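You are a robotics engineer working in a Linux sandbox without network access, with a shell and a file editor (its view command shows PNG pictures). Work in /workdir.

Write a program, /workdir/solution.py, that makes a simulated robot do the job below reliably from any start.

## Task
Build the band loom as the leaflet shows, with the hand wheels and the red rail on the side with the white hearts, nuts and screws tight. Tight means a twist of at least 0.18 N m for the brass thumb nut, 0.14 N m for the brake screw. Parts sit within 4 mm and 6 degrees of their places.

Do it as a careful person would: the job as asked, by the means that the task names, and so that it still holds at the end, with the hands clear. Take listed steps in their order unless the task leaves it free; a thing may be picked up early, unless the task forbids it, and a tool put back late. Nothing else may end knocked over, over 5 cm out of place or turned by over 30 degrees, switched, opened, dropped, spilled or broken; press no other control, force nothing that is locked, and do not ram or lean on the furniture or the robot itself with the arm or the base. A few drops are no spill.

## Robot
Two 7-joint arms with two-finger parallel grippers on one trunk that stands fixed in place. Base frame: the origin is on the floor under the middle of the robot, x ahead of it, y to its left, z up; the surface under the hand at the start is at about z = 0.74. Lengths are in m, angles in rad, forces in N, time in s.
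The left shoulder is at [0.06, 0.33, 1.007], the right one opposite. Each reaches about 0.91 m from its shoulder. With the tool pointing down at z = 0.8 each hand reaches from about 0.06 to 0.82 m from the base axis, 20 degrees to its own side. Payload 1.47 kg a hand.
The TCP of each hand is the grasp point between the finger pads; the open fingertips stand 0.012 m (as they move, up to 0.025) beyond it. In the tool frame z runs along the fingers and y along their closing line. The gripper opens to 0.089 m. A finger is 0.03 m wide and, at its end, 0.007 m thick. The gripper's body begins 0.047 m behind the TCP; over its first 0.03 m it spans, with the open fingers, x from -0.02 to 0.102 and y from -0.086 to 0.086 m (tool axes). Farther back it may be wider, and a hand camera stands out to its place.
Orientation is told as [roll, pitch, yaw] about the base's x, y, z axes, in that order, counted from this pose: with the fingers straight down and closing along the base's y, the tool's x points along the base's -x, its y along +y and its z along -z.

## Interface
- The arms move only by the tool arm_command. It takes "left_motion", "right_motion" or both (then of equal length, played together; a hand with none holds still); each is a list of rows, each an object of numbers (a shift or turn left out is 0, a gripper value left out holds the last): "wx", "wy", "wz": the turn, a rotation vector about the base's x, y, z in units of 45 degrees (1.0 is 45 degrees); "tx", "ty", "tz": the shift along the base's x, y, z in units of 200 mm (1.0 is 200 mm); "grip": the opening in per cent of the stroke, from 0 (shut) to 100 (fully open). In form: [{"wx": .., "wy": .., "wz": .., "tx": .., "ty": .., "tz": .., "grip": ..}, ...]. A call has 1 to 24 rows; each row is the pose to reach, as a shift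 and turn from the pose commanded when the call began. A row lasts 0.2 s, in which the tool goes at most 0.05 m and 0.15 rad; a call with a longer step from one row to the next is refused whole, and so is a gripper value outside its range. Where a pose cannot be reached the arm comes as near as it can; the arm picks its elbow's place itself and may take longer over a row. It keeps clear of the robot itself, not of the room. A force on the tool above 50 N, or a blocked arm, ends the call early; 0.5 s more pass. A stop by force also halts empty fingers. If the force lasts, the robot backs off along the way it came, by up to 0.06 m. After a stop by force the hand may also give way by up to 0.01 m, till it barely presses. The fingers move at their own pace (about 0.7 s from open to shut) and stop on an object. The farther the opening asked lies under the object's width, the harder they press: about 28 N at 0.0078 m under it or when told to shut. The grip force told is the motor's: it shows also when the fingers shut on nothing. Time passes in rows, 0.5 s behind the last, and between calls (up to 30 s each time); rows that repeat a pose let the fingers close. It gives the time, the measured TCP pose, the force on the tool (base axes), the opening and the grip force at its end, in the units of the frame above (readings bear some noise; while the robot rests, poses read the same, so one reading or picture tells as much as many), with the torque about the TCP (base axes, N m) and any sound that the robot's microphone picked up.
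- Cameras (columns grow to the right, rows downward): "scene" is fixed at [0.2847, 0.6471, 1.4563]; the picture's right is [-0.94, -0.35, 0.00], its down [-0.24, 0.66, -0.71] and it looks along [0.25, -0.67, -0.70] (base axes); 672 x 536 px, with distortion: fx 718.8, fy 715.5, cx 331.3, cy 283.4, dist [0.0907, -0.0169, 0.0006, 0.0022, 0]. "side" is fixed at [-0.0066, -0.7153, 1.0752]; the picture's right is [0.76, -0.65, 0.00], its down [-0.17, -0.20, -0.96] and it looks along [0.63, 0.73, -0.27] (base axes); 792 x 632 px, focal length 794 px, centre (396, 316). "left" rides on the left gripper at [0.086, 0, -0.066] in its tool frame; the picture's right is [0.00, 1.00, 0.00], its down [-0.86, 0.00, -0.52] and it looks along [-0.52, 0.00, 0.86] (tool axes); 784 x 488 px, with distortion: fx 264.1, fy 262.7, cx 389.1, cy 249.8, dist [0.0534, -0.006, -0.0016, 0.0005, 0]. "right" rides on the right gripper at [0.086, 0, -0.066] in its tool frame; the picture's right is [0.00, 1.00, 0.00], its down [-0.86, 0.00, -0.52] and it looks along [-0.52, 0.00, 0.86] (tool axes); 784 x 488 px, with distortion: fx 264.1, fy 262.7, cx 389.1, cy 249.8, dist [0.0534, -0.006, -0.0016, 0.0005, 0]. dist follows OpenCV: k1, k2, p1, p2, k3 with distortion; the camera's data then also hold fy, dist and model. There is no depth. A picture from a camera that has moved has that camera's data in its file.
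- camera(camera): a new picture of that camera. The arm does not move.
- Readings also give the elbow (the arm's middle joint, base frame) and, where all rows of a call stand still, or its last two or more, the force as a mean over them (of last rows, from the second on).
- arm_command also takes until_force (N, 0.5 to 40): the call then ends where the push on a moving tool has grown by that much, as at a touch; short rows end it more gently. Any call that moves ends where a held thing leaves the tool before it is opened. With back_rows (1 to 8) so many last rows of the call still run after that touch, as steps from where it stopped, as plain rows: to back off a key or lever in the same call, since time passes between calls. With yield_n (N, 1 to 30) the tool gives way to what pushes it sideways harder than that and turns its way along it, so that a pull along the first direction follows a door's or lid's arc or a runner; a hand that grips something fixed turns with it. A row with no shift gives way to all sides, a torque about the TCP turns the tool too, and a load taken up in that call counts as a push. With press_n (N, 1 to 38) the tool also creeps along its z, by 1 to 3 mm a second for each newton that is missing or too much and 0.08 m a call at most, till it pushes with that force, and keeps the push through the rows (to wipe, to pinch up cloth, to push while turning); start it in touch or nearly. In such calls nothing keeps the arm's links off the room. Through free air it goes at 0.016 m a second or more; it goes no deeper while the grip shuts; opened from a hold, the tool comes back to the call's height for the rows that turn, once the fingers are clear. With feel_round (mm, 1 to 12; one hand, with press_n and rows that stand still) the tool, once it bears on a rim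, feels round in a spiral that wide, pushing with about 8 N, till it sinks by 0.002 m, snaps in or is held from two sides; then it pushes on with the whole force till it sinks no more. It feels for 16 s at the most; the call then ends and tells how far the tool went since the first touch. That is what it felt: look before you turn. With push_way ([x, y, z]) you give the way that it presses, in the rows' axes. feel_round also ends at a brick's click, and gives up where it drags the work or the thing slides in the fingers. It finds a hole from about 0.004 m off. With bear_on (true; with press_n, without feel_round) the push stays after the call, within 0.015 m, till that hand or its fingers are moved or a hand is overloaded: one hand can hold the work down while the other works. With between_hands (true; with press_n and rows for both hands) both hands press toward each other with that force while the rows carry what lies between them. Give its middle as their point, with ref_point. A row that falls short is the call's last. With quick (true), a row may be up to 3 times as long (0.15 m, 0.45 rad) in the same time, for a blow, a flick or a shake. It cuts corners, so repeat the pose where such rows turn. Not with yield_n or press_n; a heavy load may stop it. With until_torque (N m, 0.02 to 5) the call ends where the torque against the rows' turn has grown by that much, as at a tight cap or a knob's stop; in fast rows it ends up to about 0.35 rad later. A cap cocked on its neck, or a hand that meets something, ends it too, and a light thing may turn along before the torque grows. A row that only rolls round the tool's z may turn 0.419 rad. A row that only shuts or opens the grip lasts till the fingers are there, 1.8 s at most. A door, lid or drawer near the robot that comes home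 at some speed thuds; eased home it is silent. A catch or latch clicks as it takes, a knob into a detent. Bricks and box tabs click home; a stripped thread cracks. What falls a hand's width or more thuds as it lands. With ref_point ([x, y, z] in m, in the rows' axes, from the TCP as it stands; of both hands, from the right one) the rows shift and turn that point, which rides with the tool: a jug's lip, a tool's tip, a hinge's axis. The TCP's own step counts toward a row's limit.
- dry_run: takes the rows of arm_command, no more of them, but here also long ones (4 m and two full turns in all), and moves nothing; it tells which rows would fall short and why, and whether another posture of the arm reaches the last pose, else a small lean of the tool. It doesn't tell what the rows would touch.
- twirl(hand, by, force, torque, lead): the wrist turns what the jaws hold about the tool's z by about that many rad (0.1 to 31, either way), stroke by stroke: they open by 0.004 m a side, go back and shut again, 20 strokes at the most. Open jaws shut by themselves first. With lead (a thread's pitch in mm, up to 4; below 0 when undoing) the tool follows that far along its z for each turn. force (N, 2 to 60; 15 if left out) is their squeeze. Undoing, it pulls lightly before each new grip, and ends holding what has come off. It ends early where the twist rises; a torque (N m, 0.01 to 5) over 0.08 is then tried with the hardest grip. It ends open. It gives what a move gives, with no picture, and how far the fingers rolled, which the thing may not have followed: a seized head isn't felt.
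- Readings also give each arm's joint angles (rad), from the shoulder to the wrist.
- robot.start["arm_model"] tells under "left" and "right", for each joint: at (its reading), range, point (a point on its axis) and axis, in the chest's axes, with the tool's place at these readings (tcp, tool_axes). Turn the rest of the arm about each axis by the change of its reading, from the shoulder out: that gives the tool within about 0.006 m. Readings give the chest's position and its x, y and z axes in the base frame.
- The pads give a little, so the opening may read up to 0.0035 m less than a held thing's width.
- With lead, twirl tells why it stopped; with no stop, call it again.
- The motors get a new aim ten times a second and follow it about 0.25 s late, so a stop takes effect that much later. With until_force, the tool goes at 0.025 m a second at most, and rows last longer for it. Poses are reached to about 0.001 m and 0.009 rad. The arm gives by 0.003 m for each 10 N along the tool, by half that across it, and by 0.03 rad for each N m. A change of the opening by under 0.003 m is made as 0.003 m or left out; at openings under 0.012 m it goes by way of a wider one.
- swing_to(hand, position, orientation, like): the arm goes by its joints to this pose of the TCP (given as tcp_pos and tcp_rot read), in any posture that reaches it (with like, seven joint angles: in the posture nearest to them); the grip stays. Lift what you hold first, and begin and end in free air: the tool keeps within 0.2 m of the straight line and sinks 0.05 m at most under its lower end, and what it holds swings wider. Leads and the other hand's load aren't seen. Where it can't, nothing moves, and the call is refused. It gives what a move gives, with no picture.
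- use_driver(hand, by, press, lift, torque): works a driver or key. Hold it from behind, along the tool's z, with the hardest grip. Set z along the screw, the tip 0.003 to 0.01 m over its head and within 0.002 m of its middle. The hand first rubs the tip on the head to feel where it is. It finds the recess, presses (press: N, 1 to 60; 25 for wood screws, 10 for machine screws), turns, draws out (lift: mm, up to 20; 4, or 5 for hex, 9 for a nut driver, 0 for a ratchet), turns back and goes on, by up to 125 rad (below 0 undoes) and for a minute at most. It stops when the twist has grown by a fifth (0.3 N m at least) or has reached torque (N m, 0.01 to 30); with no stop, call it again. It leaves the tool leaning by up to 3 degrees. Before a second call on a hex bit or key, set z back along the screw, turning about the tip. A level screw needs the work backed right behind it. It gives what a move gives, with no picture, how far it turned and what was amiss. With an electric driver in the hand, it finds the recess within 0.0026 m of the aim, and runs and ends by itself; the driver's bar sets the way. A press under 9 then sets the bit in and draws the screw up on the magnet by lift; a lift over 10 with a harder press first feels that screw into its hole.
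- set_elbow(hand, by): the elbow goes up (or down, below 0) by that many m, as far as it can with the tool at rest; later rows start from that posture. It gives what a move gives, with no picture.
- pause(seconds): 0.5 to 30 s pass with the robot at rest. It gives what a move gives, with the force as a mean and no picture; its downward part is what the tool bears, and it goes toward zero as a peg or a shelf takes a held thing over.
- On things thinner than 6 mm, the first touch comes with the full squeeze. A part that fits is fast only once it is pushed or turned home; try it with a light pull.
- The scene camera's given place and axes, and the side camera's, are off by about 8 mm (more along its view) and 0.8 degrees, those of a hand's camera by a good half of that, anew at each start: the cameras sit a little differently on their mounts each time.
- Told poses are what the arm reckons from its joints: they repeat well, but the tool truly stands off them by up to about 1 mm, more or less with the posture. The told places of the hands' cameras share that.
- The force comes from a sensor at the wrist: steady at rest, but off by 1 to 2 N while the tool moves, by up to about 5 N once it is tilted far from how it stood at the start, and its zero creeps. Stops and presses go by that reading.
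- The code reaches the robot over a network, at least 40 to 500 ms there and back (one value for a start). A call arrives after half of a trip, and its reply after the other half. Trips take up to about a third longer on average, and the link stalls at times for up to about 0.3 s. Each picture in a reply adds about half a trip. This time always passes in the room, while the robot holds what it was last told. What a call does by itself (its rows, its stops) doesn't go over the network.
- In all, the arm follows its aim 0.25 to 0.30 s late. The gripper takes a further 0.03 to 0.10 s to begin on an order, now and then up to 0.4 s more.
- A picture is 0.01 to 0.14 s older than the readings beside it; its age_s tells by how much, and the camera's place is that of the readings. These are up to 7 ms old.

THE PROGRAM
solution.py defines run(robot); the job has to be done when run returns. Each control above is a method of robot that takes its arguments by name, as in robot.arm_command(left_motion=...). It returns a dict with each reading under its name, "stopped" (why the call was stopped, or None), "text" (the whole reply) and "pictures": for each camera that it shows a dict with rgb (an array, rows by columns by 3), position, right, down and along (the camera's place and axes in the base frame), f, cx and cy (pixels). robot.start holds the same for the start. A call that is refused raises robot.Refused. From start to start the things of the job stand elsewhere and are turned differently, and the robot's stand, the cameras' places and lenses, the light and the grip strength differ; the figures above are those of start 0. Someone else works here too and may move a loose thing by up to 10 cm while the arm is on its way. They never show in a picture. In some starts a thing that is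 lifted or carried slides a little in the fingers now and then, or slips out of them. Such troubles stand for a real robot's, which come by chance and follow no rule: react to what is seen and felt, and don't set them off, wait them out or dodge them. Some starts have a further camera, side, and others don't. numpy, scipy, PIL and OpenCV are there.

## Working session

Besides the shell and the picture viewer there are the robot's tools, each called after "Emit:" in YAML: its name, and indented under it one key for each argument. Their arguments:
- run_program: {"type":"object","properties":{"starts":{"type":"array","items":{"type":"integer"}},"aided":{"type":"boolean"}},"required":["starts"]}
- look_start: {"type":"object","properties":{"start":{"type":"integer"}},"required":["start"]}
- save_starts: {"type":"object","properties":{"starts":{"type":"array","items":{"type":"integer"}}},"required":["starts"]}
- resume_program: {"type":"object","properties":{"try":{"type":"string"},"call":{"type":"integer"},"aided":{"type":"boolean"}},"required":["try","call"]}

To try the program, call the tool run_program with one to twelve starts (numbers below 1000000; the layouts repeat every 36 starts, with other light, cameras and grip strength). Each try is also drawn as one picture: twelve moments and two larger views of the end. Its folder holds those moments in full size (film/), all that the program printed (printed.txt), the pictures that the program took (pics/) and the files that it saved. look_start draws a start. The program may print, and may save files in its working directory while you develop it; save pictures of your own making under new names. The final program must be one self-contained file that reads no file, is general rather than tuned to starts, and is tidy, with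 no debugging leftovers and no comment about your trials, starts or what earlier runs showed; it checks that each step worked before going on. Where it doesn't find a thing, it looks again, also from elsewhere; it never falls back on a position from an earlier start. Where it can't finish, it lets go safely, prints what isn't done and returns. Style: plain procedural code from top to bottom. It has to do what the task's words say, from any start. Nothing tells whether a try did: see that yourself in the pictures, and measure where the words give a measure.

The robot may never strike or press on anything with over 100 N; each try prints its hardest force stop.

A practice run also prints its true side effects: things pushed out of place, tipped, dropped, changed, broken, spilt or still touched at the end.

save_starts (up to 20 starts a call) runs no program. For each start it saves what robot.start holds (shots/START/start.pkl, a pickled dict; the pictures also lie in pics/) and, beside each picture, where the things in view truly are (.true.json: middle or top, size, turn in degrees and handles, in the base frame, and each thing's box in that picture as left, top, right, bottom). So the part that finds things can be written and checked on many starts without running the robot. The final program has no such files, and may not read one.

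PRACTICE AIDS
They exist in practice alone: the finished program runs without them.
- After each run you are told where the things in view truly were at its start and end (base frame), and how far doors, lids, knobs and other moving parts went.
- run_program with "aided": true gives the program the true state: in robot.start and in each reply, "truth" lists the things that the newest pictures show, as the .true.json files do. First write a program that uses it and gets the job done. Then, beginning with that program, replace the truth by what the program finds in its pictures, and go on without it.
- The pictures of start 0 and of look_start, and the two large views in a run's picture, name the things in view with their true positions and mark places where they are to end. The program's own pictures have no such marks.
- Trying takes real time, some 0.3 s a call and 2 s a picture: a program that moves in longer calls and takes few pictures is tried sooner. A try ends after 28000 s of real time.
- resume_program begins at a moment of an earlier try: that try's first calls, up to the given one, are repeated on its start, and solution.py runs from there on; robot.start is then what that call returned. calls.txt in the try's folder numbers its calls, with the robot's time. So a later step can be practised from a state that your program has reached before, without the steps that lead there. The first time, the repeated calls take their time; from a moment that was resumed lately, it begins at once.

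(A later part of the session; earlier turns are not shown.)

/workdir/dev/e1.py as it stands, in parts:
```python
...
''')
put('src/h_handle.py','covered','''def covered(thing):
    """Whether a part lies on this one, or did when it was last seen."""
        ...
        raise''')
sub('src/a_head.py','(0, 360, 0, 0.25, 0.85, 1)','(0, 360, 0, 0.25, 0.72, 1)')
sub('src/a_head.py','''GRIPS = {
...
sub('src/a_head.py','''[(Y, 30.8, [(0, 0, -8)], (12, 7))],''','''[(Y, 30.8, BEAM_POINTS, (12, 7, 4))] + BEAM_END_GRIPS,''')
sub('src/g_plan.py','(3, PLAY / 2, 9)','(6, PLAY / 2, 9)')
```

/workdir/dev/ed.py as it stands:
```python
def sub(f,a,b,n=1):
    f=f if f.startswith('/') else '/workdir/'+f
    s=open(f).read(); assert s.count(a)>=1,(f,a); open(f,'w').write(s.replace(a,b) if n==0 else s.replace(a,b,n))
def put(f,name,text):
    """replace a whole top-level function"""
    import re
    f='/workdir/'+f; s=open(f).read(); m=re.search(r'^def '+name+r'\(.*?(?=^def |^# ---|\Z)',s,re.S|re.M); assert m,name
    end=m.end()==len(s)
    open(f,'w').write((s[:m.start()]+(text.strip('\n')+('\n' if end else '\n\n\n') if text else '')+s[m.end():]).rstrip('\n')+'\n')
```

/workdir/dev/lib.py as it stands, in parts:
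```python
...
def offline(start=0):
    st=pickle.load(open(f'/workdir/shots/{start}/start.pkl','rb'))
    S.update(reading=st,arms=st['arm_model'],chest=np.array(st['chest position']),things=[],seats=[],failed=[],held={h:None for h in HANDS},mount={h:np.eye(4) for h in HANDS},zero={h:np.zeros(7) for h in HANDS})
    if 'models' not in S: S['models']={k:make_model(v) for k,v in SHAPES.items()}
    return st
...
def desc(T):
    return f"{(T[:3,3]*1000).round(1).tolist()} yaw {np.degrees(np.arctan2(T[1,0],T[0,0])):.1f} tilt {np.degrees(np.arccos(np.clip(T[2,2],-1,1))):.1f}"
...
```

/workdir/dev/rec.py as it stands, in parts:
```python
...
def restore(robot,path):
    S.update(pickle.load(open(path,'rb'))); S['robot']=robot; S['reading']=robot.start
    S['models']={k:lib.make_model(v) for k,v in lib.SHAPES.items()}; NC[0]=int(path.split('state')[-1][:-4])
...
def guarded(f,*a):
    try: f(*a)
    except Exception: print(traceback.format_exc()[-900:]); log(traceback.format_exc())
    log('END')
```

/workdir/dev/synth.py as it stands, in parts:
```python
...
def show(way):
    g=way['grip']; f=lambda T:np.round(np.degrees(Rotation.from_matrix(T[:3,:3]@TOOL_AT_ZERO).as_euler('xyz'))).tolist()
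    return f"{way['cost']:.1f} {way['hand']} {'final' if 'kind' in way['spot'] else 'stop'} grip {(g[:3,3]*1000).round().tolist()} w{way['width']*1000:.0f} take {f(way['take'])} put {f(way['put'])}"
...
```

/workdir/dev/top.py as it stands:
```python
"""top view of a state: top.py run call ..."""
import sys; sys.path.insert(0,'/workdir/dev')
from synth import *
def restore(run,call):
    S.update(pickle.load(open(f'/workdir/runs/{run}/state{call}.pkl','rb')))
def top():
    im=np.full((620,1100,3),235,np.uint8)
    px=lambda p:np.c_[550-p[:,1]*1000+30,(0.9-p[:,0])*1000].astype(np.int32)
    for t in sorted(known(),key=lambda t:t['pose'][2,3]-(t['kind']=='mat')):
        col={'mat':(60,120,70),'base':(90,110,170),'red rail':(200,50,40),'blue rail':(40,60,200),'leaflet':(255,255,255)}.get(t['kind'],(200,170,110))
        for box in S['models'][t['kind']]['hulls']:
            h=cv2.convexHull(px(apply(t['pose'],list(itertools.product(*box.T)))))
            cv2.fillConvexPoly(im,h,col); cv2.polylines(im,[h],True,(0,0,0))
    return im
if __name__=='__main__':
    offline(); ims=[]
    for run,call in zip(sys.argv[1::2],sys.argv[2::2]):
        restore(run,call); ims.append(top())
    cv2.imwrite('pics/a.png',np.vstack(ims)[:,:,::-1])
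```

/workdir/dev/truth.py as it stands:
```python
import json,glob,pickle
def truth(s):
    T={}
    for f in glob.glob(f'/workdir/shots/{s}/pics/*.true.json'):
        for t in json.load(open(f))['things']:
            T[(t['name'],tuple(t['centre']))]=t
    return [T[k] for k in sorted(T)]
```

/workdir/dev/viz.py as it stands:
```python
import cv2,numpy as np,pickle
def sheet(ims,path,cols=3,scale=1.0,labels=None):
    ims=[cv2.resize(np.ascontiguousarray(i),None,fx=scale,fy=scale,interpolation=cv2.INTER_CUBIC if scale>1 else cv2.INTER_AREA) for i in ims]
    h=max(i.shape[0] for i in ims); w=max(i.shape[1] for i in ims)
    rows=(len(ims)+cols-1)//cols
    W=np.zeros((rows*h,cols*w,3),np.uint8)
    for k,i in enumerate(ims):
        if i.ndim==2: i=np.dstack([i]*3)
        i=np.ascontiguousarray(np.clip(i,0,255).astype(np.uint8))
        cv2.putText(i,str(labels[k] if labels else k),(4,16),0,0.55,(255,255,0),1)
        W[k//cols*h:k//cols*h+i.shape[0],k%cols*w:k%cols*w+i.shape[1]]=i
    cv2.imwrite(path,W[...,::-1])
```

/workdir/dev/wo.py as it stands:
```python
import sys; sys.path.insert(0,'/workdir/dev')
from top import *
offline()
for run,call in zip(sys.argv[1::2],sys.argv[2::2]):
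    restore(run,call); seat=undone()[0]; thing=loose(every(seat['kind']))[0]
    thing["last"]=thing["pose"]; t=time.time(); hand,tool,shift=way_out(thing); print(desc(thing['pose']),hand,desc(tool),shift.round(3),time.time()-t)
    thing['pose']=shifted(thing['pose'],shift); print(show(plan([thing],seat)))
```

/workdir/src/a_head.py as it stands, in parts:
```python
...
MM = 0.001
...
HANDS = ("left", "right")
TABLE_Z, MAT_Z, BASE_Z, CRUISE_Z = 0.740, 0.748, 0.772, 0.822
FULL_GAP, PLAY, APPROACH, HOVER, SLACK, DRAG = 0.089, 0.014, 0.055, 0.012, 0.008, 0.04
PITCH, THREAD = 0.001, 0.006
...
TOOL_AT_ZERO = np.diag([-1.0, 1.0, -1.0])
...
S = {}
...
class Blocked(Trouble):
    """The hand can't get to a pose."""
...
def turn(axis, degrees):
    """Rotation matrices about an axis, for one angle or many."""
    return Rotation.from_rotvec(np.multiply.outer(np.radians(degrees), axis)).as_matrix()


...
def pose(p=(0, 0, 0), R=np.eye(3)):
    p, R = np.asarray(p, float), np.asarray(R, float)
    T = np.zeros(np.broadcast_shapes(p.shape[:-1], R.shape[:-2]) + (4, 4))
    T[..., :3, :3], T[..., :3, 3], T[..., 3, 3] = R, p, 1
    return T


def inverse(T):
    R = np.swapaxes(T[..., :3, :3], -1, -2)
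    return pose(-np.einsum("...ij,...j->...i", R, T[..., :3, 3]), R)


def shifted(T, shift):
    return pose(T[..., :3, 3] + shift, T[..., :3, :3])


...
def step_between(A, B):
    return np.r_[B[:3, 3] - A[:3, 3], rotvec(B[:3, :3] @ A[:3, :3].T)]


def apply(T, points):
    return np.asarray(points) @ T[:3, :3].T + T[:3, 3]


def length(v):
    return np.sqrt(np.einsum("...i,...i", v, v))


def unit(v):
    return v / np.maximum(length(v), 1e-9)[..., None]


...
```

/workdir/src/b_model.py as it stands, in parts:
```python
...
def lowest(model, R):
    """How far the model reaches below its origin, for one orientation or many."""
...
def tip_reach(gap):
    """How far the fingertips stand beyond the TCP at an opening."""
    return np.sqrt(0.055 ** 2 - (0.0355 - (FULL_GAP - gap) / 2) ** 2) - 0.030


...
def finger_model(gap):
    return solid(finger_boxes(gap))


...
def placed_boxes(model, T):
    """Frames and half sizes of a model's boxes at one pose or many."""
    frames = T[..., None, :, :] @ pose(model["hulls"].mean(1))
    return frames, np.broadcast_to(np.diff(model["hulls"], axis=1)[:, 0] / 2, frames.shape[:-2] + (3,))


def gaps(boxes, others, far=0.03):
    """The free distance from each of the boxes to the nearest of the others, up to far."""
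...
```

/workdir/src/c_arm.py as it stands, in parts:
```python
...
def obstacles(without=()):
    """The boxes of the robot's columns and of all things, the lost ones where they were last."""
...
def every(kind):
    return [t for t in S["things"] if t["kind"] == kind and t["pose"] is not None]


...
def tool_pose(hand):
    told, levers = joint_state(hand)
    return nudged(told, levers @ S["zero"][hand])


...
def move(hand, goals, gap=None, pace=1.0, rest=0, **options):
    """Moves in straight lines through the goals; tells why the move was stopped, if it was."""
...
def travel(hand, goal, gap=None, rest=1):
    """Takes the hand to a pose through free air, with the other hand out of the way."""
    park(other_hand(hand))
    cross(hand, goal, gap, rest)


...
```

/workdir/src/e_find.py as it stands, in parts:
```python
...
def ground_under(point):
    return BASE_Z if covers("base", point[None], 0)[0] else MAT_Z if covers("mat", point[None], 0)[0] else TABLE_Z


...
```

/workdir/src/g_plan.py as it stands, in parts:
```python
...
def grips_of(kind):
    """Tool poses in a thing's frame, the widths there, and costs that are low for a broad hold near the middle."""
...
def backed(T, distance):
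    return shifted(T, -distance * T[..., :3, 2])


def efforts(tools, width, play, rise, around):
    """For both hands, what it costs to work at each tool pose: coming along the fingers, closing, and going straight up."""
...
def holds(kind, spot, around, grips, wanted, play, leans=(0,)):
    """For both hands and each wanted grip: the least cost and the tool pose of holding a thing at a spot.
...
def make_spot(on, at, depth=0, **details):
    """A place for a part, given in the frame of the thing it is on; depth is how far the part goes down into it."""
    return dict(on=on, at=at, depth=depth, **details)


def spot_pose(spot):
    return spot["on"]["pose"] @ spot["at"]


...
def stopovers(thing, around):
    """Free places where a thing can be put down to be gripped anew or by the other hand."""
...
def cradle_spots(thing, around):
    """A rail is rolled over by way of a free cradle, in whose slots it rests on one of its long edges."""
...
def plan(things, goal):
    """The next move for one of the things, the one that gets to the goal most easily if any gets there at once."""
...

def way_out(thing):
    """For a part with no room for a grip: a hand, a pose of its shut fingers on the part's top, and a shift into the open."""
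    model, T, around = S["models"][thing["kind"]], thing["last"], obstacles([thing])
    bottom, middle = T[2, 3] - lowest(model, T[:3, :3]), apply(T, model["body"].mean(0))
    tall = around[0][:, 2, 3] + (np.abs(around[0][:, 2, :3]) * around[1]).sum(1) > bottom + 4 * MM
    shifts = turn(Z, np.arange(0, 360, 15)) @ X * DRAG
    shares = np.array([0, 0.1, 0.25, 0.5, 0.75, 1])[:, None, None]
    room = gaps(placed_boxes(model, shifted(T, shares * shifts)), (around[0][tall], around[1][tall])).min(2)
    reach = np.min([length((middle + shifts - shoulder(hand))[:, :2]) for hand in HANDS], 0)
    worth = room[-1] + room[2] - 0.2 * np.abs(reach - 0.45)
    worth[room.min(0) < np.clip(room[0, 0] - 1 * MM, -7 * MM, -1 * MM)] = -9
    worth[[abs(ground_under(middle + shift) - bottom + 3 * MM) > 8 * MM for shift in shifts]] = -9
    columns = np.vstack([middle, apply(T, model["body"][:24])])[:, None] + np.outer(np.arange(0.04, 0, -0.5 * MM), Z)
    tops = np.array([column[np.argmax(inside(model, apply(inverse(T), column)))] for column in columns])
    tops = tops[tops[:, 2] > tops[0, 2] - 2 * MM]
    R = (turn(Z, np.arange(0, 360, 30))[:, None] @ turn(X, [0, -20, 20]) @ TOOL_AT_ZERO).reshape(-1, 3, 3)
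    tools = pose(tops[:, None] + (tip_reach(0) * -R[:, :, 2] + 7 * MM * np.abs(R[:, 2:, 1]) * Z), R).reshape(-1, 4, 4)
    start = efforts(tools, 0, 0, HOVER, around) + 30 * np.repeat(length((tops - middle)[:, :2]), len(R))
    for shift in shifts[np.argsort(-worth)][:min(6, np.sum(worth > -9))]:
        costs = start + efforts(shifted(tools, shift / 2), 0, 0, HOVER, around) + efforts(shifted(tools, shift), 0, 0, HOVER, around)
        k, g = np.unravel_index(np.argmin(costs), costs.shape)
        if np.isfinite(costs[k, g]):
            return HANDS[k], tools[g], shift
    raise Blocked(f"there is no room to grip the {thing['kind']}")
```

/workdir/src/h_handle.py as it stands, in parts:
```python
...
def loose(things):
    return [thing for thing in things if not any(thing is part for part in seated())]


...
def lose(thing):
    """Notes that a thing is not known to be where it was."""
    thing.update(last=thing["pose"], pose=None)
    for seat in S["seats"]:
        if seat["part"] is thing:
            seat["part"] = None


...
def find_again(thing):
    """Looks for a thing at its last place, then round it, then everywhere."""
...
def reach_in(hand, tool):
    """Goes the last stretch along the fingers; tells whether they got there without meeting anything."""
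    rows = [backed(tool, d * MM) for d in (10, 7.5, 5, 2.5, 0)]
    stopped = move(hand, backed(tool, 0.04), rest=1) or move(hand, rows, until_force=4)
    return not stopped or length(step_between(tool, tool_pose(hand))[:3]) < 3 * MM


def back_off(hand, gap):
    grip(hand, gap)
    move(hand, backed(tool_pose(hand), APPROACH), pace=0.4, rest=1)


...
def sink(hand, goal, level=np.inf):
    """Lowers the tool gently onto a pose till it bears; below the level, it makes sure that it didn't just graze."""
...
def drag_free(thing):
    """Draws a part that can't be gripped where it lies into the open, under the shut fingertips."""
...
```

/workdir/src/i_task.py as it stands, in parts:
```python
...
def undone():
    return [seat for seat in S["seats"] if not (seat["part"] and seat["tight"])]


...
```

```bash
cd /workdir && grep -v "have\|round" runs/022_start187/log.txt | cut -c7-190 | head -60
```

```text
 240] === checkpoint 105 notched post 85MB cpu 0
 240] TROUBLE no way to grip the notched post was found
 244] #106 arm_c l n=11  p=[729.0, 365.3, 892.6] r=[15, 5, -117] F=[-0.1, -0.6, 0.5] gap=88.3 q357=[0.4, -0.2, 1.2] 
 244] #107 picture 0 left
 248] #108 arm_c l n=16  p=[749.7, 376.9, 900.5] r=[-9, -1, 149] F=[-0.1, -0.3, 0.2] gap=88.3 q357=[0.6, -0.6, -0.3] 
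 248] #109 picture 1 left
 252] #110 arm_c l n=15  p=[743.6, 400.6, 898.2] r=[-16, -14, 60] F=[0.2, -0.7, 0.4] gap=88.3 q357=[0.9, -0.8, -1.7] 
 252] #111 picture 2 left
 252] found again notched post [784.4, 384.2, 749.3] yaw 86.2 tilt 90.0 0.75 True loose
 252] === checkpoint 111 notched post 130MB cpu 2
 258] #112 arm_c l n=20  p=[761.8, 385.8, 849.5] r=[0, 4, -158] F=[-0.2, 0.1, 0.6] gap=0.0 q357=[0.4, -0.4, 0.5] 
 261] #113 arm_c l n=8  p=[757.4, 377.7, 837.1] r=[0, 0, -120] F=[-0.2, 0.0, 0.6] gap=0.0 q357=[0.3, -0.3, 1.1] 
 262] #114 arm_c l n=2  p=[756.9, 379.4, 818.7] r=[0, 0, -120] F=[0.2, 0.0, 0.5] gap=0.0 q357=[0.3, -0.3, 1.1] 
 265] #115 arm_c l n=5 {'until_force': 4} p=[757.8, 379.2, 782.4] r=[0, 0, -120] F=[0.1, 0.0, 0.8] gap=0.0 q357=[0.3, -0.3, 1.1] stopped in row 5 (left hand): touch
 266] #116 arm_c l n=5 {'press_n': 5} p=[758.3, 379.1, 782.3] r=[0, 0, -120] F=[-0.6, -0.4, 5.4] gap=0.0 q357=[0.3, -0.3, 1.1] 
 271] #117 arm_c l n=18 {'press_n': 5} p=[730.3, 351.1, 782.2] r=[0, 0, -120] F=[0.4, 0.3, 5.4] gap=0.0 q357=[0.3, -0.3, 1.1] 
 272] #118 arm_c l n=1  p=[730.3, 351.1, 782.2] r=[0, 0, -120] F=[0.3, 0.4, 5.1] gap=0.0 q357=[0.3, -0.3, 1.1] 
 273] #119 arm_c l n=4  p=[728.8, 350.4, 833.4] r=[0, 0, -120] F=[-0.1, 0.1, 0.7] gap=0.0 q357=[0.3, -0.2, 1.1] 
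 273] TROUBLE no way to grip the notched post was found
 274] #120 arm_c l n=4  p=[750.3, 372.6, 900.3] r=[9, -1, -119] F=[0.5, -0.1, 0.2] gap=88.8 q357=[0.3, -0.2, 1.1] 
 274] #121 picture 3 left
 279] #122 arm_c l n=16  p=[749.3, 377.5, 899.9] r=[-9, -1, 149] F=[-0.1, -0.3, 0.6] gap=88.8 q357=[0.5, -0.5, -0.3] 
 279] #123 picture 4 left
 283] #124 arm_c l n=15  p=[743.2, 400.7, 899.4] r=[-16, -14, 60] F=[0.2, -0.7, 1.0] gap=88.8 q357=[0.8, -0.8, -1.8] 
 283] #125 picture 5 left
 283] found again notched post [757.1, 356.5, 748.8] yaw 86.5 tilt 90.0 0.63 False loose
 283] === checkpoint 125 notched post 141MB cpu 5
 283] PLAN notched post left 5.3 stop
 289] #126 arm_c l n=7  p=[757.4, 356.5, 824.8] r=[0, 0, 87] F=[0.0, 0.2, 0.5] gap=81.6 q357=[0.6, -0.6, -1.4] 
 289] #127 picture 6 left
 289] pick notched post 0.88 [ 0.   0.5  0.   0.1  0.  -0.5] [757.2, 357.0, 748.8] yaw 86.5 tilt 90.0
 291] #128 arm_c l n=2  p=[756.5, 357.5, 809.6] r=[0, 0, 87] F=[0.1, 0.1, 0.4] gap=81.6 q357=[0.6, -0.6, -1.4] 
 293] #129 arm_c l n=5 {'until_force': 4} p=[756.7, 356.7, 771.4] r=[0, 0, 87] F=[-0.1, 0.1, 0.4] gap=81.6 q357=[0.6, -0.6, -1.4] 
 295] #130 arm_c l n=1  p=[757.1, 357.0, 771.6] r=[0, 0, 86] F=[0.9, -0.2, 2.0] gap=68.0 q357=[0.6, -0.6, -1.4] 
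 297] #131 arm_c l n=3 {'until_force': 7} p=[757.0, 356.6, 800.8] r=[0, 0, 86] F=[-0.1, 0.5, 0.1] gap=68.0 q357=[0.6, -0.6, -1.5] 
 302] #132 arm_c l n=20  p=[390.3, -179.6, 914.0] r=[0, 0, -180] F=[0.3, 0.0, 0.3] gap=68.0 q357=[0.6, -0.3, 1.2] 
 304] #133 arm_c l n=5  p=[389.5, -180.3, 792.0] r=[0, 0, -180] F=[0.2, 0.3, 0.4] gap=68.0 q357=[0.5, -0.4, 1.3] 
 304] #134 picture 7 left
 304] in hand 0.82 [ 0.5 -0.1  0.1 -0.8] 0.64 [  0.2  -0.2   0.4 -10.9] 
 307] #135 arm_c l n=20 {'until_force': 4} p=[390.9, -180.3, 779.6] r=[0, 0, -180] F=[-0.1, 0.0, 1.0] gap=68.0 q357=[0.5, -0.4, 1.3] stopped in row 13 (left hand): touch
 309] #136 arm_c l n=12 {'until_force': 4} p=[391.1, -180.2, 779.6] r=[0, 0, -180] F=[0.2, 0.1, 1.0] gap=68.0 q357=[0.5, -0.4, 1.3] stopped in row 3 (left hand): touch
 310] #137 arm_c l n=1  p=[391.1, -180.2, 779.5] r=[0, 0, -180] F=[-0.1, 0.1, 0.6] gap=82.0 q357=[0.5, -0.4, 1.3] 
 311] #138 arm_c l n=4  p=[390.4, -179.8, 835.0] r=[0, 0, -180] F=[-0.3, -0.1, 0.3] gap=82.0 q357=[0.5, -0.4, 1.2] 
 311] #139 picture 8 left
 311] placed 0.89 [ 0.8  0.1 -0.  -0.1 -0.3 -2.1]
 311] === checkpoint 139 notched post 141MB cpu 8
 311] PLAN notched post right 3.3 final
 320] #140 arm_c l n=20  p=[452.3, 426.2, 1040.1] r=[0, 0, -153] F=[0.1, -0.1, 0.4] gap=82.0 q357=[0.1, 0.0, 0.2] 
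 322] #141 arm_c l n=6  p=[329.7, 520.3, 1059.3] r=[0, 0, -145] F=[0.0, 0.0, 0.5] gap=82.0 q357=[-0.1, -0.0, 0.0] 
 325] #142 arm_c r n=14  p=[390.3, -120.9, 816.5] r=[0, 45, 90] F=[-0.6, 0.3, 0.2] gap=46.1 q357=[0.4, -0.6, 2.8] 
 325] #143 picture 9 right
 325] pick notched post 0.69 [ 0.5  0.7  0.  -0.1 -0.2  0.2] [391.3, -179.5, 757.0] yaw 179.9 tilt 90.0
 327] #144 arm_c r n=2  p=[392.3, -131.1, 806.2] r=[0, 45, 90] F=[-0.6, 0.3, -0.2] gap=46.1 q357=[0.4, -0.7, 2.8] 
 329] #145 arm_c r n=5 {'until_force': 4} p=[391.0, -159.0, 778.1] r=[0, 45, 89] F=[-0.5, 0.1, 0.0] gap=46.1 q357=[0.4, -0.7, 2.8] 
 330] #146 arm_c r n=1  p=[391.0, -158.8, 778.1] r=[0, 45, 90] F=[-0.5, 0.2, -0.2] gap=32.1 q357=[0.4, -0.7, 2.8] 
 332] #147 arm_c r n=3 {'until_force': 7} p=[391.0, -159.0, 807.6] r=[0, 45, 90] F=[-0.4, 0.2, -0.6] gap=32.1 q357=[0.4, -0.7, 2.8] 
 337] #148 arm_c r n=20  p=[464.6, -48.5, 957.5] r=[39, 11, -154] F=[-0.6, -0.2, -0.4] gap=32.1 q357=[0.6, -0.8, 0.9] 
 342] #149 arm_c r n=21  p=[477.2, 116.7, 966.4] r=[13, -43, -24] F=[0.0, -0.1, -0.1] gap=32.1 q357=[0.8, -1.2, -1.1] 
 344] #150 arm_c r n=8  p=[471.1, 137.6, 838.6] r=[0, -45, 0] F=[-0.3, -0.5, -0.2] gap=32.1 q357=[0.7, -1.5, -1.1] 
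 344] #151 picture 10 right
```

```bash
cd /workdir && cat > solution.py <<'EOF'
import sys; sys.path.insert(0,'/workdir/dev')
import lib,rec
from lib import *
def main(robot):
    rec.restore(robot,'/workdir/runs/021_start187/state105.pkl')
    for t in every('screw')+every('red rail')+every('nut')[:1]+every('washer')[:1]+loose(every('grooved post'))[:1]:
        p=t['pose'].copy(); lose(t)
        try:
            sh=way_out(t)[2]
            drag_free(t); find_again(t); print(t['kind'],desc(p),'asked',(sh*1000).round(),'->',(step_between(p,t['pose'])*1000).round(),desc(t['pose']))
        except Trouble as e:
            print(t['kind'],e); t['pose']=p
def run(robot): rec.guarded(main,robot)
EOF
```

```text
(no output)
```

Emit:
resume_program:
  try: "021_start187"
  call: 105
  aided: true

```text
start 187: the program ran to its end; ended at 434 s after 85 calls; force stops 0; side effects: none; picture: runs/023_start187/film.png
truly, at the start (base frame, m): notched post middle [0.747, 0.152, 0.774], turned -100.0 degrees; notched post middle [0.541, 0.429, 0.782], turned 74.0 degrees; notched post middle [0.785, 0.384, 0.749], turned -94.0 degrees; notched post middle [0.714, 0.322, 0.782], turned -141.0 degrees; grooved post middle [0.608, 0.384, 0.782], turned -100.0 degrees; wooden washer middle [0.361, 0.164, 0.752], turned 122.0 degrees; grooved post middle [0.788, 0.423, 0.774], turned -90.0 degrees; wooden washer middle [0.573, 0.337, 0.752], turned -109.0 degrees; warp beam middle [0.562, -0.195, 0.77], turned -90.0 degrees; cloth beam middle [0.562, -0.265, 0.77], turned -90.0 degrees; brake rail middle [0.442, 0.024, 0.757], turned 93.0 degrees; plain rail middle [0.688, -0.066, 0.757], turned -85.0 degrees; rigid heddle middle [0.61, -0.355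, 0.796], turned -90.0 degrees; brass thumb nut middle [0.559, 0.231, 0.755], turned 46.0 degrees; brass thumb nut middle [0.617, 0.444, 0.755], turned -79.0 degrees; brake screw middle [0.406, -0.374, 0.761], turned 88.0 degrees
truly, at the end (base frame, m): notched post middle [0.628, 0.139, 0.79], turned -90.0 degrees; notched post middle [0.628, -0.08, 0.79], turned 90.0 degrees; notched post middle [0.785, 0.384, 0.749], turned -94.0 degrees; notched post middle [0.492, -0.08, 0.79], turned 90.0 degrees; grooved post middle [0.61, 0.384, 0.782], turned -100.0 degrees; wooden washer middle [0.361, 0.164, 0.752], turned 122.0 degrees; grooved post middle [0.788, 0.423, 0.774], turned -90.0 degrees; wooden washer middle [0.56, 0.333, 0.759], turned -71.0 degrees; warp beam middle [0.562, -0.195, 0.77], turned -90.0 degrees; cloth beam middle [0.562, -0.265, 0.77], turned -90.0 degrees; brake rail middle [0.442, 0.024, 0.757], turned 93.0 degrees; plain rail middle [0.688, -0.066, 0.757], turned -85.0 degrees; rigid heddle middle [0.61, -0.355, 0.796], turned -90.0 degrees; brass thumb nut middle [0.559, 0.231, 0.755], turned 45.0 degrees; brass thumb nut middle [0.617, 0.444, 0.755], turned -79.0 degrees; brake screw middle [0.396, -0.413, 0.756], turned -128.0 degrees
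screw [439.5, -305.6, 761.4] yaw -176.7 tilt 90.0 asked [-20.  35.   0.] -> [  -7.   15.   -4.  122. -481.  374.] [432.3, -290.9, 757.8] yaw -154.9 tilt 61.8
screw [406.6, -373.5, 761.4] yaw 97.7 tilt 90.0 asked [-28. -28.   0.] -> [ -11.  -39.   -4. 1136. 1226. 1043.] [396.1, -412.4, 756.9] yaw -4.2 tilt 180.0
red rail [441.4, 23.7, 756.2] yaw 93.2 tilt 0.0 asked [-20.  35.   0.] -> [ 0. -0.  1.  0. -0.  0.] [441.9, 23.7, 757.1] yaw 93.3 tilt 0.0
nut [559.1, 230.5, 754.8] yaw 1.0 tilt 0.0 asked [-39.  10.   0.] -> [ -0.  -0.   0.  -0.  -0. -25.] [558.7, 230.4, 754.9] yaw -0.4 tilt 0.0
washer [573.3, 336.8, 751.9] yaw -19.0 tilt 180.0 asked [-39. -10.   0.] -> [  -14.    -4.     8. -1947.     4. -1842.] [559.7, 333.1, 759.4] yaw -161.4 tilt 90.0
grooved post [608.4, 384.4, 782.2] yaw -99.6 tilt 0.0 asked [-39.  10.   0.] -> [ 2. -0. -0.  0. -0. -3.] [610.3, 384.3, 782.0] yaw -99.8 tilt 0.0
```

```bash
cd /workdir && cat > /tmp/e5.py <<'EOF'
import sys; sys.path.insert(0,'/workdir/dev')
from ed import *
put('src/g_plan.py','way_out','''
def way_out(thing):
    """For a part with no room for a grip: a hand, a pose of its shut fingers behind the part, and a push into the open."""
    kind, T, around = thing["kind"], thing["last"], obstacles([thing])
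    model, grips, fingers, ways = S["models"][kind], grips_of(kind), finger_model(0), []
    middle = apply(T, model["body"].mean(0))
    ground, along = ground_under(middle), max(T[:2, :3].T * (model["high"] - model["low"])[:, None], key=length)
    tall = around[0][:, 2, 3] + (np.abs(around[0][:, 2, :3]) * around[1]).sum(1) > ground + 4 * MM
    leans = np.concatenate([turn(X, [0, -25, 25]), turn(Y, [-25, 25])])[:, None] @ turn(Z, [0, 90, 180, 270]) @ TOOL_AT_ZERO
    for angle, distance in itertools.product(range(0, 360, 45), (0.03, 0.06, 0.1)):
        heading = turn(Z, np.degrees(np.arctan2(along[1], along[0])) + angle)
        shifts, R = np.outer(np.linspace(0, distance, 11), heading[:, 0]), heading @ leans.reshape(-1, 3, 3)
        room = gaps(placed_boxes(model, shifted(T, shifts)), (around[0][tall], around[1][tall])).min(1)
        if room.min() < np.clip(room[0] - 1 * MM, -7 * MM, -1 * MM) or ground_under(middle + 1.3 * shifts[-1]) != ground:
            continue
        tools = pose(np.c_[middle[:2] - tip_reach(0) * R[:, :2, 2], ground + 3 * MM + lowest(fingers, R)], R)
        tools = shifted(tools, -np.arange(0, model["radius"] + 0.04, 2 * MM)[:, None, None] * heading[:, 0])
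        clear = gaps(placed_boxes(fingers, tools), placed_boxes(model, T)).min(2) > 2 * MM
        tools = tools[clear.argmax(0), np.arange(len(R))]
        costs = np.max([efforts(shifted(tools, shift), 0, 0, HOVER, around) for shift in shifts[::2]], 0)
        k, g = np.unravel_index(np.argmin(costs), costs.shape)
        if np.isfinite(costs[k, g]):
            end = make_spot(dict(pose=shifted(T, shifts[-1])), np.eye(4), 0.018)
            choice = np.isfinite(holds(kind, end, around, grips, grips["centred"], PLAY)[0]).sum()
            ways.append((np.log1p(choice) + 30 * room[-1] - 10 * distance - costs[k, g] / 2, HANDS[k], tools[g], shifts[-1]))
    if not ways:
        raise Blocked(f"there is no room to grip the {kind} or to push it")
    return max(ways, key=lambda way: way[0])[1:]
''')
put('src/h_handle.py','drag_free','''
def push_free(thing):
    """Pushes a part that can't be gripped where it lies into the open, with shut fingers."""
    thing["doubts"] = 1
    hand, tool, shift = way_out(thing)
    S["failed"].append((hand, tool))
    travel(hand, backed(tool, APPROACH), 0)
    if reach_in(hand, tool):
        move(hand, shifted(tool, shift), pace=0.2, until_force=5)
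        move(hand, shifted(tool_pose(hand), -4 * MM * unit(shift)))
    back_off(hand, 0)
''')
sub('src/i_task.py','drag_free','push_free')
sub('src/a_head.py','FULL_GAP, PLAY, APPROACH, HOVER, SLACK, DRAG = 0.089, 0.014, 0.055, 0.012, 0.008, 0.04','FULL_GAP, PLAY, APPROACH, HOVER, SLACK = 0.089, 0.014, 0.055, 0.012, 0.008')
EOF
python3 /tmp/e5.py && python3 dev/wo.py 021_start187 105 021_start204 1053 021_start203 394 020_start149 $(ls runs/020_start149 | grep state | sed 's/state//; s/.pkl//' | sort -n | tail -1); cat dev/drop.py; ls runs/drops | head -80
```

```text
[784.9, 384.2, 749.1] yaw 86.0 tilt 90.0 left [730.5, 379.1, 771.3] yaw -94.0 tilt 155.0 [ 0.03  -0.002  0.   ] 0.9655070304870605
inf left final grip [0.0, 0.0, -35.0] w18 take [90.0, -0.0, -94.0] put [-180.0, 0.0, -90.0]
"""random resting poses after a drop: which have no plan"""
import sys; sys.path.insert(0,'/workdir/dev')
from top import *
rng=np.random.default_rng(int(sys.argv[1])); N=int(sys.argv[2]); kinds=sys.argv[3].split(',')
for kind in kinds:
    bad=0
    for n in range(N):
        s=int(rng.choice([0,2,3,5,6,8,9,12,16,19,21,30])); synth(s,kind)
        same=[q for q in S['seats'] if q['kind']==kind]
        for seat in same[:rng.integers(len(same))]: put_in(seat)
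        seat=undone()[0] if kind not in('screw','heddle') else [q for q in same if not q['part']][0]
        seat=[q for q in same if not q['part']][0]
        for q in S['seats']: q['tight']=True
        thing=loose(every(kind))[0]; model=S['models'][kind]; around=obstacles([thing]); a,b=thing['pose'][:3,3].copy(),spot_pose(seat)[:3,3]
        Rs=orientations(model,0.004,False)
        def rest(p,R):
            T=pose(p,R); body=apply(T,model['edges'][:,:3]); g=ground_under(p); T[2,3]=g+lowest(model,R)+1e-4
            return T
        def free(T):
            return gaps(placed_boxes(model,T),around).min()>-1e-5
        for _ in range(500):
            R=Rs[rng.integers(len(Rs))]; p=a+(b-a)*rng.uniform(0.05,0.7)+rng.normal(0,0.035,3)
            T=rest(p,R)
            if free(T): break
        else: continue
        d=turn(Z,rng.uniform(0,360))@X
        for _ in range(rng.integers(0,30)):
            U=rest(T[:3,3]+0.002*d,R)
            if not free(U): break
            T=U
        thing['pose']=T; way=plan([thing],seat)
        if way['cost']>99:
            bad+=1; loc=inverse(every('base')[0]['pose'])@T
            print('  NO',kind,s,(loc[:3,3]*1000).round(),'up',T[2,:3].round(1),'yaw',np.degrees(np.arctan2(T[1,0],T[0,0])).round(),flush=True)
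            pickle.dump({k:v for k,v in S.items() if k not in('robot','models')},open(f'/workdir/runs/drops/state{kind.replace(" ","_")}{sys.argv[1]}_{n}.pkl','wb'))
    print(kind,bad,'of',N,flush=True)
stateblue_rail1_10.pkl
stateblue_rail1_13.pkl
stateblue_rail1_17.pkl
stateblue_rail1_20.pkl
stateblue_rail1_25.pkl
stateblue_rail1_33.pkl
stateblue_rail1_38.pkl
stateblue_rail1_9.pkl
stategrooved_post1_16.pkl
stategrooved_post1_3.pkl
stateheddle1_11.pkl
stateheddle1_17.pkl
stateheddle1_25.pkl
stateheddle1_26.pkl
stateheddle1_27.pkl
statenotched_post1_29.pkl
statenut1_19.pkl
statenut1_22.pkl
statenut1_25.pkl
statenut1_29.pkl
statenut1_34.pkl
statenut1_35.pkl
statered_rail1_0.pkl
statered_rail1_13.pkl
statered_rail1_2.pkl
statered_rail1_23.pkl
statered_rail1_3.pkl
statered_rail1_36.pkl
statered_rail1_4.pkl
statescrew1_16.pkl
statescrew1_20.pkl
statescrew1_23.pkl
statescrew1_33.pkl
statewasher1_0.pkl
statewasher1_1.pkl
statewasher1_14.pkl
statewasher1_15.pkl
statewasher1_18.pkl
statewasher1_19.pkl
statewasher1_29.pkl
statewasher1_38.pklTraceback (most recent call last):
  File "/workdir/dev/wo.py", line 6, in <module>
    thing["last"]=thing["pose"]; t=time.time(); hand,tool,shift=way_out(thing); print(desc(thing['pose']),hand,desc(tool),shift.round(3),time.time()-t)
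                                                                ~~~~~~~^^^^^^^
  File "/workdir/src/g_plan.py", line 197, in way_out
    raise Blocked(f"there is no room to grip the {kind} or to push it")
lib.Blocked: there is no room to grip the screw or to push it
```

```bash
cd /workdir && cat > /tmp/e6.py <<'EOF'
import sys; sys.path.insert(0,'/workdir/dev')
from ed import *
put('src/g_plan.py','way_out','''
def touches(model, T, heading):
    """Poses of the shut fingers from which to move a part along a heading, and which of them press on its top.

    They stand behind it, or on top of it if it rolls or lies on something smoother than the mat.
    """
    fingers, middle = finger_model(0), apply(T, model["body"].mean(0))
    leans = np.concatenate([turn(X, [0, -25, 25]), turn(Y, [-25, 25])])[:, None] @ turn(Z, [0, 90, 180, 270])
    R, ground = heading @ leans.reshape(-1, 3, 3) @ TOOL_AT_ZERO, ground_under(middle)
    low = pose(np.c_[middle[:2] - tip_reach(0) * R[:, :2, 2], ground + 3 * MM + lowest(fingers, R)], R)
    ways = np.tile(-heading[:, 0], (len(R), 1))
    if ground != MAT_Z or (model["round"] and abs(T[2, 2]) < 0.7):
        tops = [shifted(low, (apply(T, point) - middle) * [1, 1, 0]) for point in model["body"][:8]]
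        low, ways = np.concatenate([low] + tops), np.vstack([ways, np.tile(Z, (8 * len(R), 1))])
    tools = shifted(low, np.arange(0, model["radius"] + 0.04, 2 * MM)[:, None, None] * ways)
    clear = gaps(placed_boxes(fingers, tools), placed_boxes(model, T)).min(2) > 1 * MM
    return tools[clear.argmax(0), np.arange(len(ways))], ways[:, 2] > 0


def way_out(thing):
    """The best push that takes a part from where there is no room for a grip into the open."""
    kind, T, around = thing["kind"], thing["last"], obstacles([thing])
    model, grips, ways = S["models"][kind], grips_of(kind), []
    ground, along = ground_under(T[:3, 3]), max(T[:2, :3].T * (model["high"] - model["low"])[:, None], key=length)
    tall = around[0][:, 2, 3] + (np.abs(around[0][:, 2, :3]) * around[1]).sum(1) > ground + 4 * MM
    for heading in turn(Z, np.degrees(np.arctan2(along[1], along[0])) + np.arange(0, 360, 45)):
        tools, on_top = touches(model, T, heading)
        for distance in (0.03, 0.06, 0.1):
            shifts = np.outer(np.linspace(0, distance, 11), heading[:, 0])
            room = gaps(placed_boxes(model, shifted(T, shifts)), (around[0][tall], around[1][tall])).min(1)
            if room.min() < np.clip(room[0] - 2 * MM, -7 * MM, -2 * MM) or ground_under(T[:3, 3] + 1.3 * shifts[-1]) != ground:
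                break
            costs = np.max([efforts(shifted(tools, shift), 0, 0, HOVER, around) for shift in shifts[::2]], 0)
            costs += on_top * (1 + 30 * length((apply(tools, tip_reach(0) * Z) - T[:3, 3])[:, :2]))
            k, g = np.unravel_index(np.argmin(costs), costs.shape)
            if np.isinf(costs[k, g]):
                break
            end = make_spot(dict(pose=shifted(T, shifts[-1])), np.eye(4), 0.018)
            choice = np.isfinite(holds(kind, end, around, grips, grips["centred"], PLAY)[0]).sum()
            ways.append(dict(worth=np.log1p(choice) + 30 * room[-1] - 15 * distance - costs[k, g] / 2, hand=HANDS[k],
                             tool=tools[g], on_top=on_top[g], shift=shifts[-1]))
    if not ways:
        raise Blocked(f"there is no room to grip the {kind} or to push it")
    return max(ways, key=lambda way: way["worth"])
''')
sub('src/g_plan.py','(apply(tools, tip_reach(0) * Z) - T[:3, 3])[:, :2]','backed(tools, -tip_reach(0))[:, :2, 3] - T[:2, 3]')
put('src/h_handle.py','push_free','''
def push_free(thing):
    """Pushes a part that can't be gripped where it lies into the open, with shut fingers."""
    thing["doubts"] = 1
    way = way_out(thing)
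    hand, tool = way["hand"], way["tool"]
    S["failed"].append((hand, tool))
    travel(hand, backed(tool, APPROACH), 0)
    reached = reach_in(hand, tool)
    if reached and way["on_top"]:
        sink(hand, shifted(tool, -8 * MM * Z))
        move(hand, shifted(tool_pose(hand), way["shift"]), pace=0.05, press_n=4, push_way=[0, 0, -1])
    elif reached:
        move(hand, shifted(tool, way["shift"]), pace=0.2, until_force=5)
        move(hand, shifted(tool_pose(hand), -4 * MM * unit(way["shift"])))
    back_off(hand, 0)
''')
open('/workdir/dev/wo.py','w').write('''import sys; sys.path.insert(0,'/workdir/dev')
from top import *
offline()
for run,call in zip(sys.argv[1::2],sys.argv[2::2]):
    restore(run,call)
    kind=call[:-1].rstrip('0123456789_').replace('_',' ') if run=='drops' else undone()[0]['kind']
    seat=[q for q in S['seats'] if q['kind']==kind and not q['part']][0]; thing=loose(every(kind))[0]
    print('==',run,call,(inverse(every('base')[0]['pose'])@thing['pose'])[:3,3].round(3),thing['pose'][2,:3].round(1),flush=True)
    for _ in range(3):
        t=time.time(); way=plan([thing],seat); t1=time.time()-t
        if way['cost']<99 and (_ or run=='drops'): print('   OK',show(way)[:30],f'{t1:.0f}s'); break
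        thing["last"]=thing["pose"]; t=time.time()
        try: w=way_out(thing)
        except Trouble as e: print('   STUCK'); break
        print('   ',w['hand'],'top' if w['on_top'] else 'side',w['shift'].round(3),round(w['worth'],1),f'{time.time()-t:.0f}s',flush=True)
        thing['pose']=shifted(thing['pose'],w['shift'])
''')
EOF
python3 /tmp/e6.py && (timeout 570 python3 dev/wo.py $(ls runs/drops | sed 's/state//; s/.pkl//' | awk 'NR%3==0{print "drops",$0}') > /tmp/o1.txt 2>&1 &) ; timeout 570 python3 dev/wo.py 021_start187 105 021_start204 1053 021_start203 394 020_start149 $(ls runs/020_start149 | grep state | sed 's/state//; s/.pkl//' | sort -n | tail -1) $(ls runs/drops | sed 's/state//; s/.pkl//' | awk 'NR%3==1{print "drops",$0}'); cat /tmp/o1.txt
```

```text
== 021_start187 105 [ 0.225  0.355 -0.023] [-0.  1.  0.]
    left top [-0.045 -0.039  0.   ] 2.6 4s
   OK 5.0 left stop grip [0.0, -22.0 3s
== 021_start204 1053 [-0.043 -0.401 -0.011] [ 1.  0. -0.]
    right top [ 0.027 -0.013  0.   ] 2.8 1s
   OK 3.9 right final grip [-17.0, 0 4s
== 021_start203 394 [-0.051 -0.388 -0.011] [1. 0. 0.]
   STUCK
== 020_start149 263 [-0.162  0.051 -0.015] [-0. -0. -1.]
    left side [-0.002 -0.03   0.   ] 4.9 2s
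   OK 17.1 right stop grip [-115.0,  3s
== drops blue_rail1_10 [ 0.198 -0.313 -0.023] [ 0.  0. -1.]
    right side [0.001 0.03  0.   ] 0.1 4s
    right top [-0.001 -0.03   0.   ] -0.4 4s
    right side [0.001 0.03  0.   ] 0.1 4s
== drops blue_rail1_20 [ 0.104  0.048 -0.015] [ 0.  0. -1.]
    left side [-0.001 -0.03   0.   ] -0.9 0s
    left side [-0.001 -0.03   0.   ] -1.0 1s
    left side [-0.002 -0.06   0.   ] 1.2 1s
== drops blue_rail1_38 [ 0.104 -0.011 -0.015] [0. 0. 1.]
   STUCK
== drops grooved_post1_3 [ 0.029  0.177 -0.008] [1. 0. 0.]
   OK 6.3 left stop grip [22.0, -0.0 9s
== drops heddle1_25 [ 0.01  -0.243 -0.018] [1. 0. 0.]
    right side [0.007 0.029 0.   ] -0.4 0s
   OK 8.9 right stop grip [-20.0, 0. 0s
== drops notched_post1_29 [ 0.169  0.081 -0.023] [0. 1. 0.]
    right top [-0.004  0.03   0.   ] 1.4 4s
   OK 6.2 left stop grip [-6.0, -21. 3s
== drops nut1_25 [-0.1    0.126 -0.011] [1. 0. 0.]
    right top [-0.016 -0.058  0.   ] 2.0 2s
   OK 6.1 right stop grip [21.0, 0.0 3s
== drops nut1_35 [-0.04   0.049  0.007] [ 0.  0. -1.]
    right top [ 0.03 -0.    0.  ] -0.9 2s
    right top [-0.   -0.06  0.  ] 1.7 4s
    right side [-0.   -0.03  0.  ] 2.6 4s
== drops red_rail1_2 [-0.056  0.076  0.009] [0. 1. 0.]
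    right side [ 0.028 -0.01   0.   ] -0.4 2s
    right side [ 0.056 -0.021  0.   ] 1.1 2s
   OK 10.2 right stop grip [-0.0, -2 2s
== drops red_rail1_36 [-0.115  0.019 -0.015] [ 0.  0. -1.]
    left side [0.003 0.1   0.   ] 2.7 1s
   OK 16.2 right stop grip [-115.0,  2s
== drops screw1_20 [ 0.06  -0.074  0.013] [1. 0. 0.]
   STUCK
== drops washer1_0 [-0.052  0.08   0.012] [1. 0. 0.]
   STUCK
== drops washer1_15 [ 0.021  0.157 -0.012] [1. 0. 0.]
    left top [0.004 0.03  0.   ] 4.0 5s
   OK 4.3 left final grip [-20.0, 0. 3s
== drops washer1_29 [-0.021  0.091  0.004] [0. 0. 1.]
   STUCK
== drops blue_rail1_17 [0.043 0.054 0.009] [0. 1. 0.]
    left top [-0.024 -0.018  0.   ] 1.2 3s
   OK 9.6 right stop grip [-7.0, -28 2s
== drops blue_rail1_33 [ 0.07  -0.074  0.009] [0. 1. 0.]
    left side [-0.024 -0.018  0.   ] -0.4 2s
    right side [-0.024 -0.018  0.   ] -0.4 3s
    left side [-0.024 -0.018  0.   ] -0.4 3s
== drops grooved_post1_16 [ 0.206  0.311 -0.016] [1. 0. 0.]
   OK 7.4 left stop grip [19.0, 11.0 2s
== drops heddle1_17 [ 0.004 -0.149  0.006] [1. 0. 0.]
    right side [0.002 0.03  0.   ] -0.3 1s
    right side [-0.019  0.023  0.   ] -0.9 1s
   STUCK
== drops heddle1_27 [ 0.004 -0.122  0.006] [1. 0. 0.]
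   STUCK
== drops nut1_22 [-0.019  0.057  0.007] [0. 0. 1.]
    right top [ 0.021 -0.021  0.   ] 2.5 3s
   OK 2.2 left final grip [-0.0, 0.0 1s
== drops nut1_34 [-0.195  0.18  -0.017] [ 0.  0. -1.]
    left side [ 0.03 -0.    0.  ] 2.5 4s
    left side [0.021 0.021 0.   ] 3.0 4s
    right side [-0.   -0.03  0.  ] 3.1 5s
== drops red_rail1_13 [-0.042  0.037  0.009] [0. 1. 0.]
    right side [ 0.022 -0.021  0.   ] -0.9 2s
    right top [-0.022  0.021  0.   ] -1.2 2s
    right side [ 0.022 -0.021  0.   ] -0.9 2s
== drops red_rail1_3 [-0.073 -0.07   0.009] [0. 1. 0.]
    left side [0.03  0.004 0.   ] -0.0 3s
    left side [0.03  0.004 0.   ] -0.0 4s
   OK 11.5 right stop grip [7.0, -28 2s
== drops screw1_16 [ 0.034 -0.077  0.01 ] [0.9 0.  0.4]
   STUCK
== drops screw1_33 [-0.009 -0.084  0.01 ] [0.9 0.  0.4]
    left top [0.009 0.059 0.   ] 2.1 2s
   OK 4.6 left final grip [19.0, 0.0 2s
== drops washer1_14 [-0.013  0.16  -0.012] [1. 0. 0.]
    left top [0.01  0.028 0.   ] 4.3 5s
   OK 4.6 left final grip [20.0, 0.0 3s
== drops washer1_19 [-0.016  0.162 -0.012] [1. 0. 0.]
    left top [0.002 0.03  0.   ] 3.9 6s
   OK 4.6 left final grip [20.0, 0.0 3s
```

```bash
cd /workdir && cat > dev/p3.py <<'EOF'
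import sys; sys.path.insert(0,'/workdir/dev')
from top import *
offline()
for call in sys.argv[1:]:
    restore('drops',call); kind=call[:-1].rstrip('0123456789_').replace('_',' ')
    seat=[q for q in S['seats'] if q['kind']==kind and not q['part']][0]; thing=loose(every(kind))[0]
    around,grips=obstacles([thing]),grips_of(kind); wanted=np.ones(len(grips['widths']),bool)
    spots=[seat,make_spot(thing,np.eye(4),0.018)]+stopovers(thing,around)+cradle_spots(thing,around)
    ok=np.array([np.isfinite(holds(kind,s,around,grips,wanted,PLAY/2)[0]).ravel() for s in spots])
    link=(ok[:,None]&ok[None]).sum(2)
    print(call,desc(spot_pose(seat)))
    for i,s in enumerate(spots): print(i,desc(spot_pose(s)),ok[i].reshape(2,-1).sum(1),'to goal',link[i,0],'to start',link[i,1],'links',(link[i]>0).sum())
EOF
python3 dev/p3.py nut1_34
```

```text
nut1_34 [527.6, 79.5, 857.0] yaw 89.9 tilt 0.0
0 [527.6, 79.5, 857.0] yaw 89.9 tilt 0.0 [210 210] to goal 420 to start 0 links 23
1 [264.4, 259.7, 755.1] yaw 180.0 tilt 180.0 [ 8 22] to goal 0 to start 30 links 4
2 [319.6, -190.3, 755.0] yaw -0.0 tilt 0.0 [88 64] to goal 152 to start 0 links 4
3 [319.6, -190.3, 755.0] yaw 180.0 tilt 180.0 [40 22] to goal 0 to start 30 links 4
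4 [319.6, -190.3, 761.0] yaw 101.8 tilt 90.0 [172 127] to goal 6 to start 0 links 25
5 [319.6, -190.3, 761.0] yaw 101.8 tilt 90.0 [169 113] to goal 0 to start 0 links 24
6 [319.6, -190.3, 761.0] yaw 101.8 tilt 90.0 [152 173] to goal 16 to start 0 links 25
7 [319.6, -190.3, 761.0] yaw 101.8 tilt 90.0 [128 175] to goal 16 to start 0 links 25
8 [319.6, -190.3, 761.0] yaw 101.8 tilt 90.0 [188 121] to goal 52 to start 0 links 25
9 [319.6, -190.3, 761.0] yaw 101.8 tilt 90.0 [169 113] to goal 48 to start 0 links 25
10 [319.6, -190.3, 761.0] yaw 101.8 tilt 90.0 [152 175] to goal 36 to start 0 links 25
11 [319.6, -190.3, 761.0] yaw 101.8 tilt 90.0 [128 175] to goal 34 to start 0 links 25
12 [289.9, 199.8, 755.0] yaw -0.0 tilt 0.0 [64 60] to goal 124 to start 0 links 4
13 [289.9, 199.8, 755.0] yaw 180.0 tilt 180.0 [22 30] to goal 0 to start 20 links 4
14 [289.9, 199.8, 761.0] yaw 101.8 tilt 90.0 [32 80] to goal 0 to start 0 links 24
15 [289.9, 199.8, 761.0] yaw 101.8 tilt 90.0 [80 96] to goal 22 to start 0 links 25
16 [289.9, 199.8, 761.0] yaw 101.8 tilt 90.0 [ 60 102] to goal 28 to start 0 links 25
17 [289.9, 199.8, 761.0] yaw 101.8 tilt 90.0 [16 85] to goal 4 to start 0 links 25
18 [289.9, 199.8, 761.0] yaw 101.8 tilt 90.0 [36 80] to goal 0 to start 0 links 24
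19 [289.9, 199.8, 761.0] yaw 101.8 tilt 90.0 [70 88] to goal 6 to start 0 links 25
20 [289.9, 199.8, 761.0] yaw 101.8 tilt 90.0 [ 52 106] to goal 12 to start 0 links 25
21 [289.9, 199.8, 761.0] yaw 101.8 tilt 90.0 [20 89] to goal 0 to start 0 links 24
22 [469.7, -130.4, 755.0] yaw -0.0 tilt 0.0 [88 88] to goal 176 to start 0 links 4
23 [469.7, -130.4, 755.0] yaw 180.0 tilt 180.0 [40 40] to goal 0 to start 30 links 4
24 [469.7, -130.4, 761.0] yaw 101.8 tilt 90.0 [200 112] to goal 40 to start 0 links 25
25 [469.7, -130.4, 761.0] yaw 101.8 tilt 90.0 [166 118] to goal 22 to start 0 links 25
26 [469.7, -130.4, 761.0] yaw 101.8 tilt 90.0 [136 164] to goal 32 to start 0 links 25
27 [469.7, -130.4, 761.0] yaw 101.8 tilt 90.0 [ 89 132] to goal 18 to start 0 links 25
28 [469.7, -130.4, 761.0] yaw 101.8 tilt 90.0 [200 116] to goal 16 to start 0 links 25
29 [469.7, -130.4, 761.0] yaw 101.8 tilt 90.0 [156 116] to goal 12 to start 0 links 25
30 [469.7, -130.4, 761.0] yaw 101.8 tilt 90.0 [136 168] to goal 0 to start 0 links 24
31 [469.7, -130.4, 761.0] yaw 101.8 tilt 90.0 [ 79 116] to goal 8 to start 0 links 25
```

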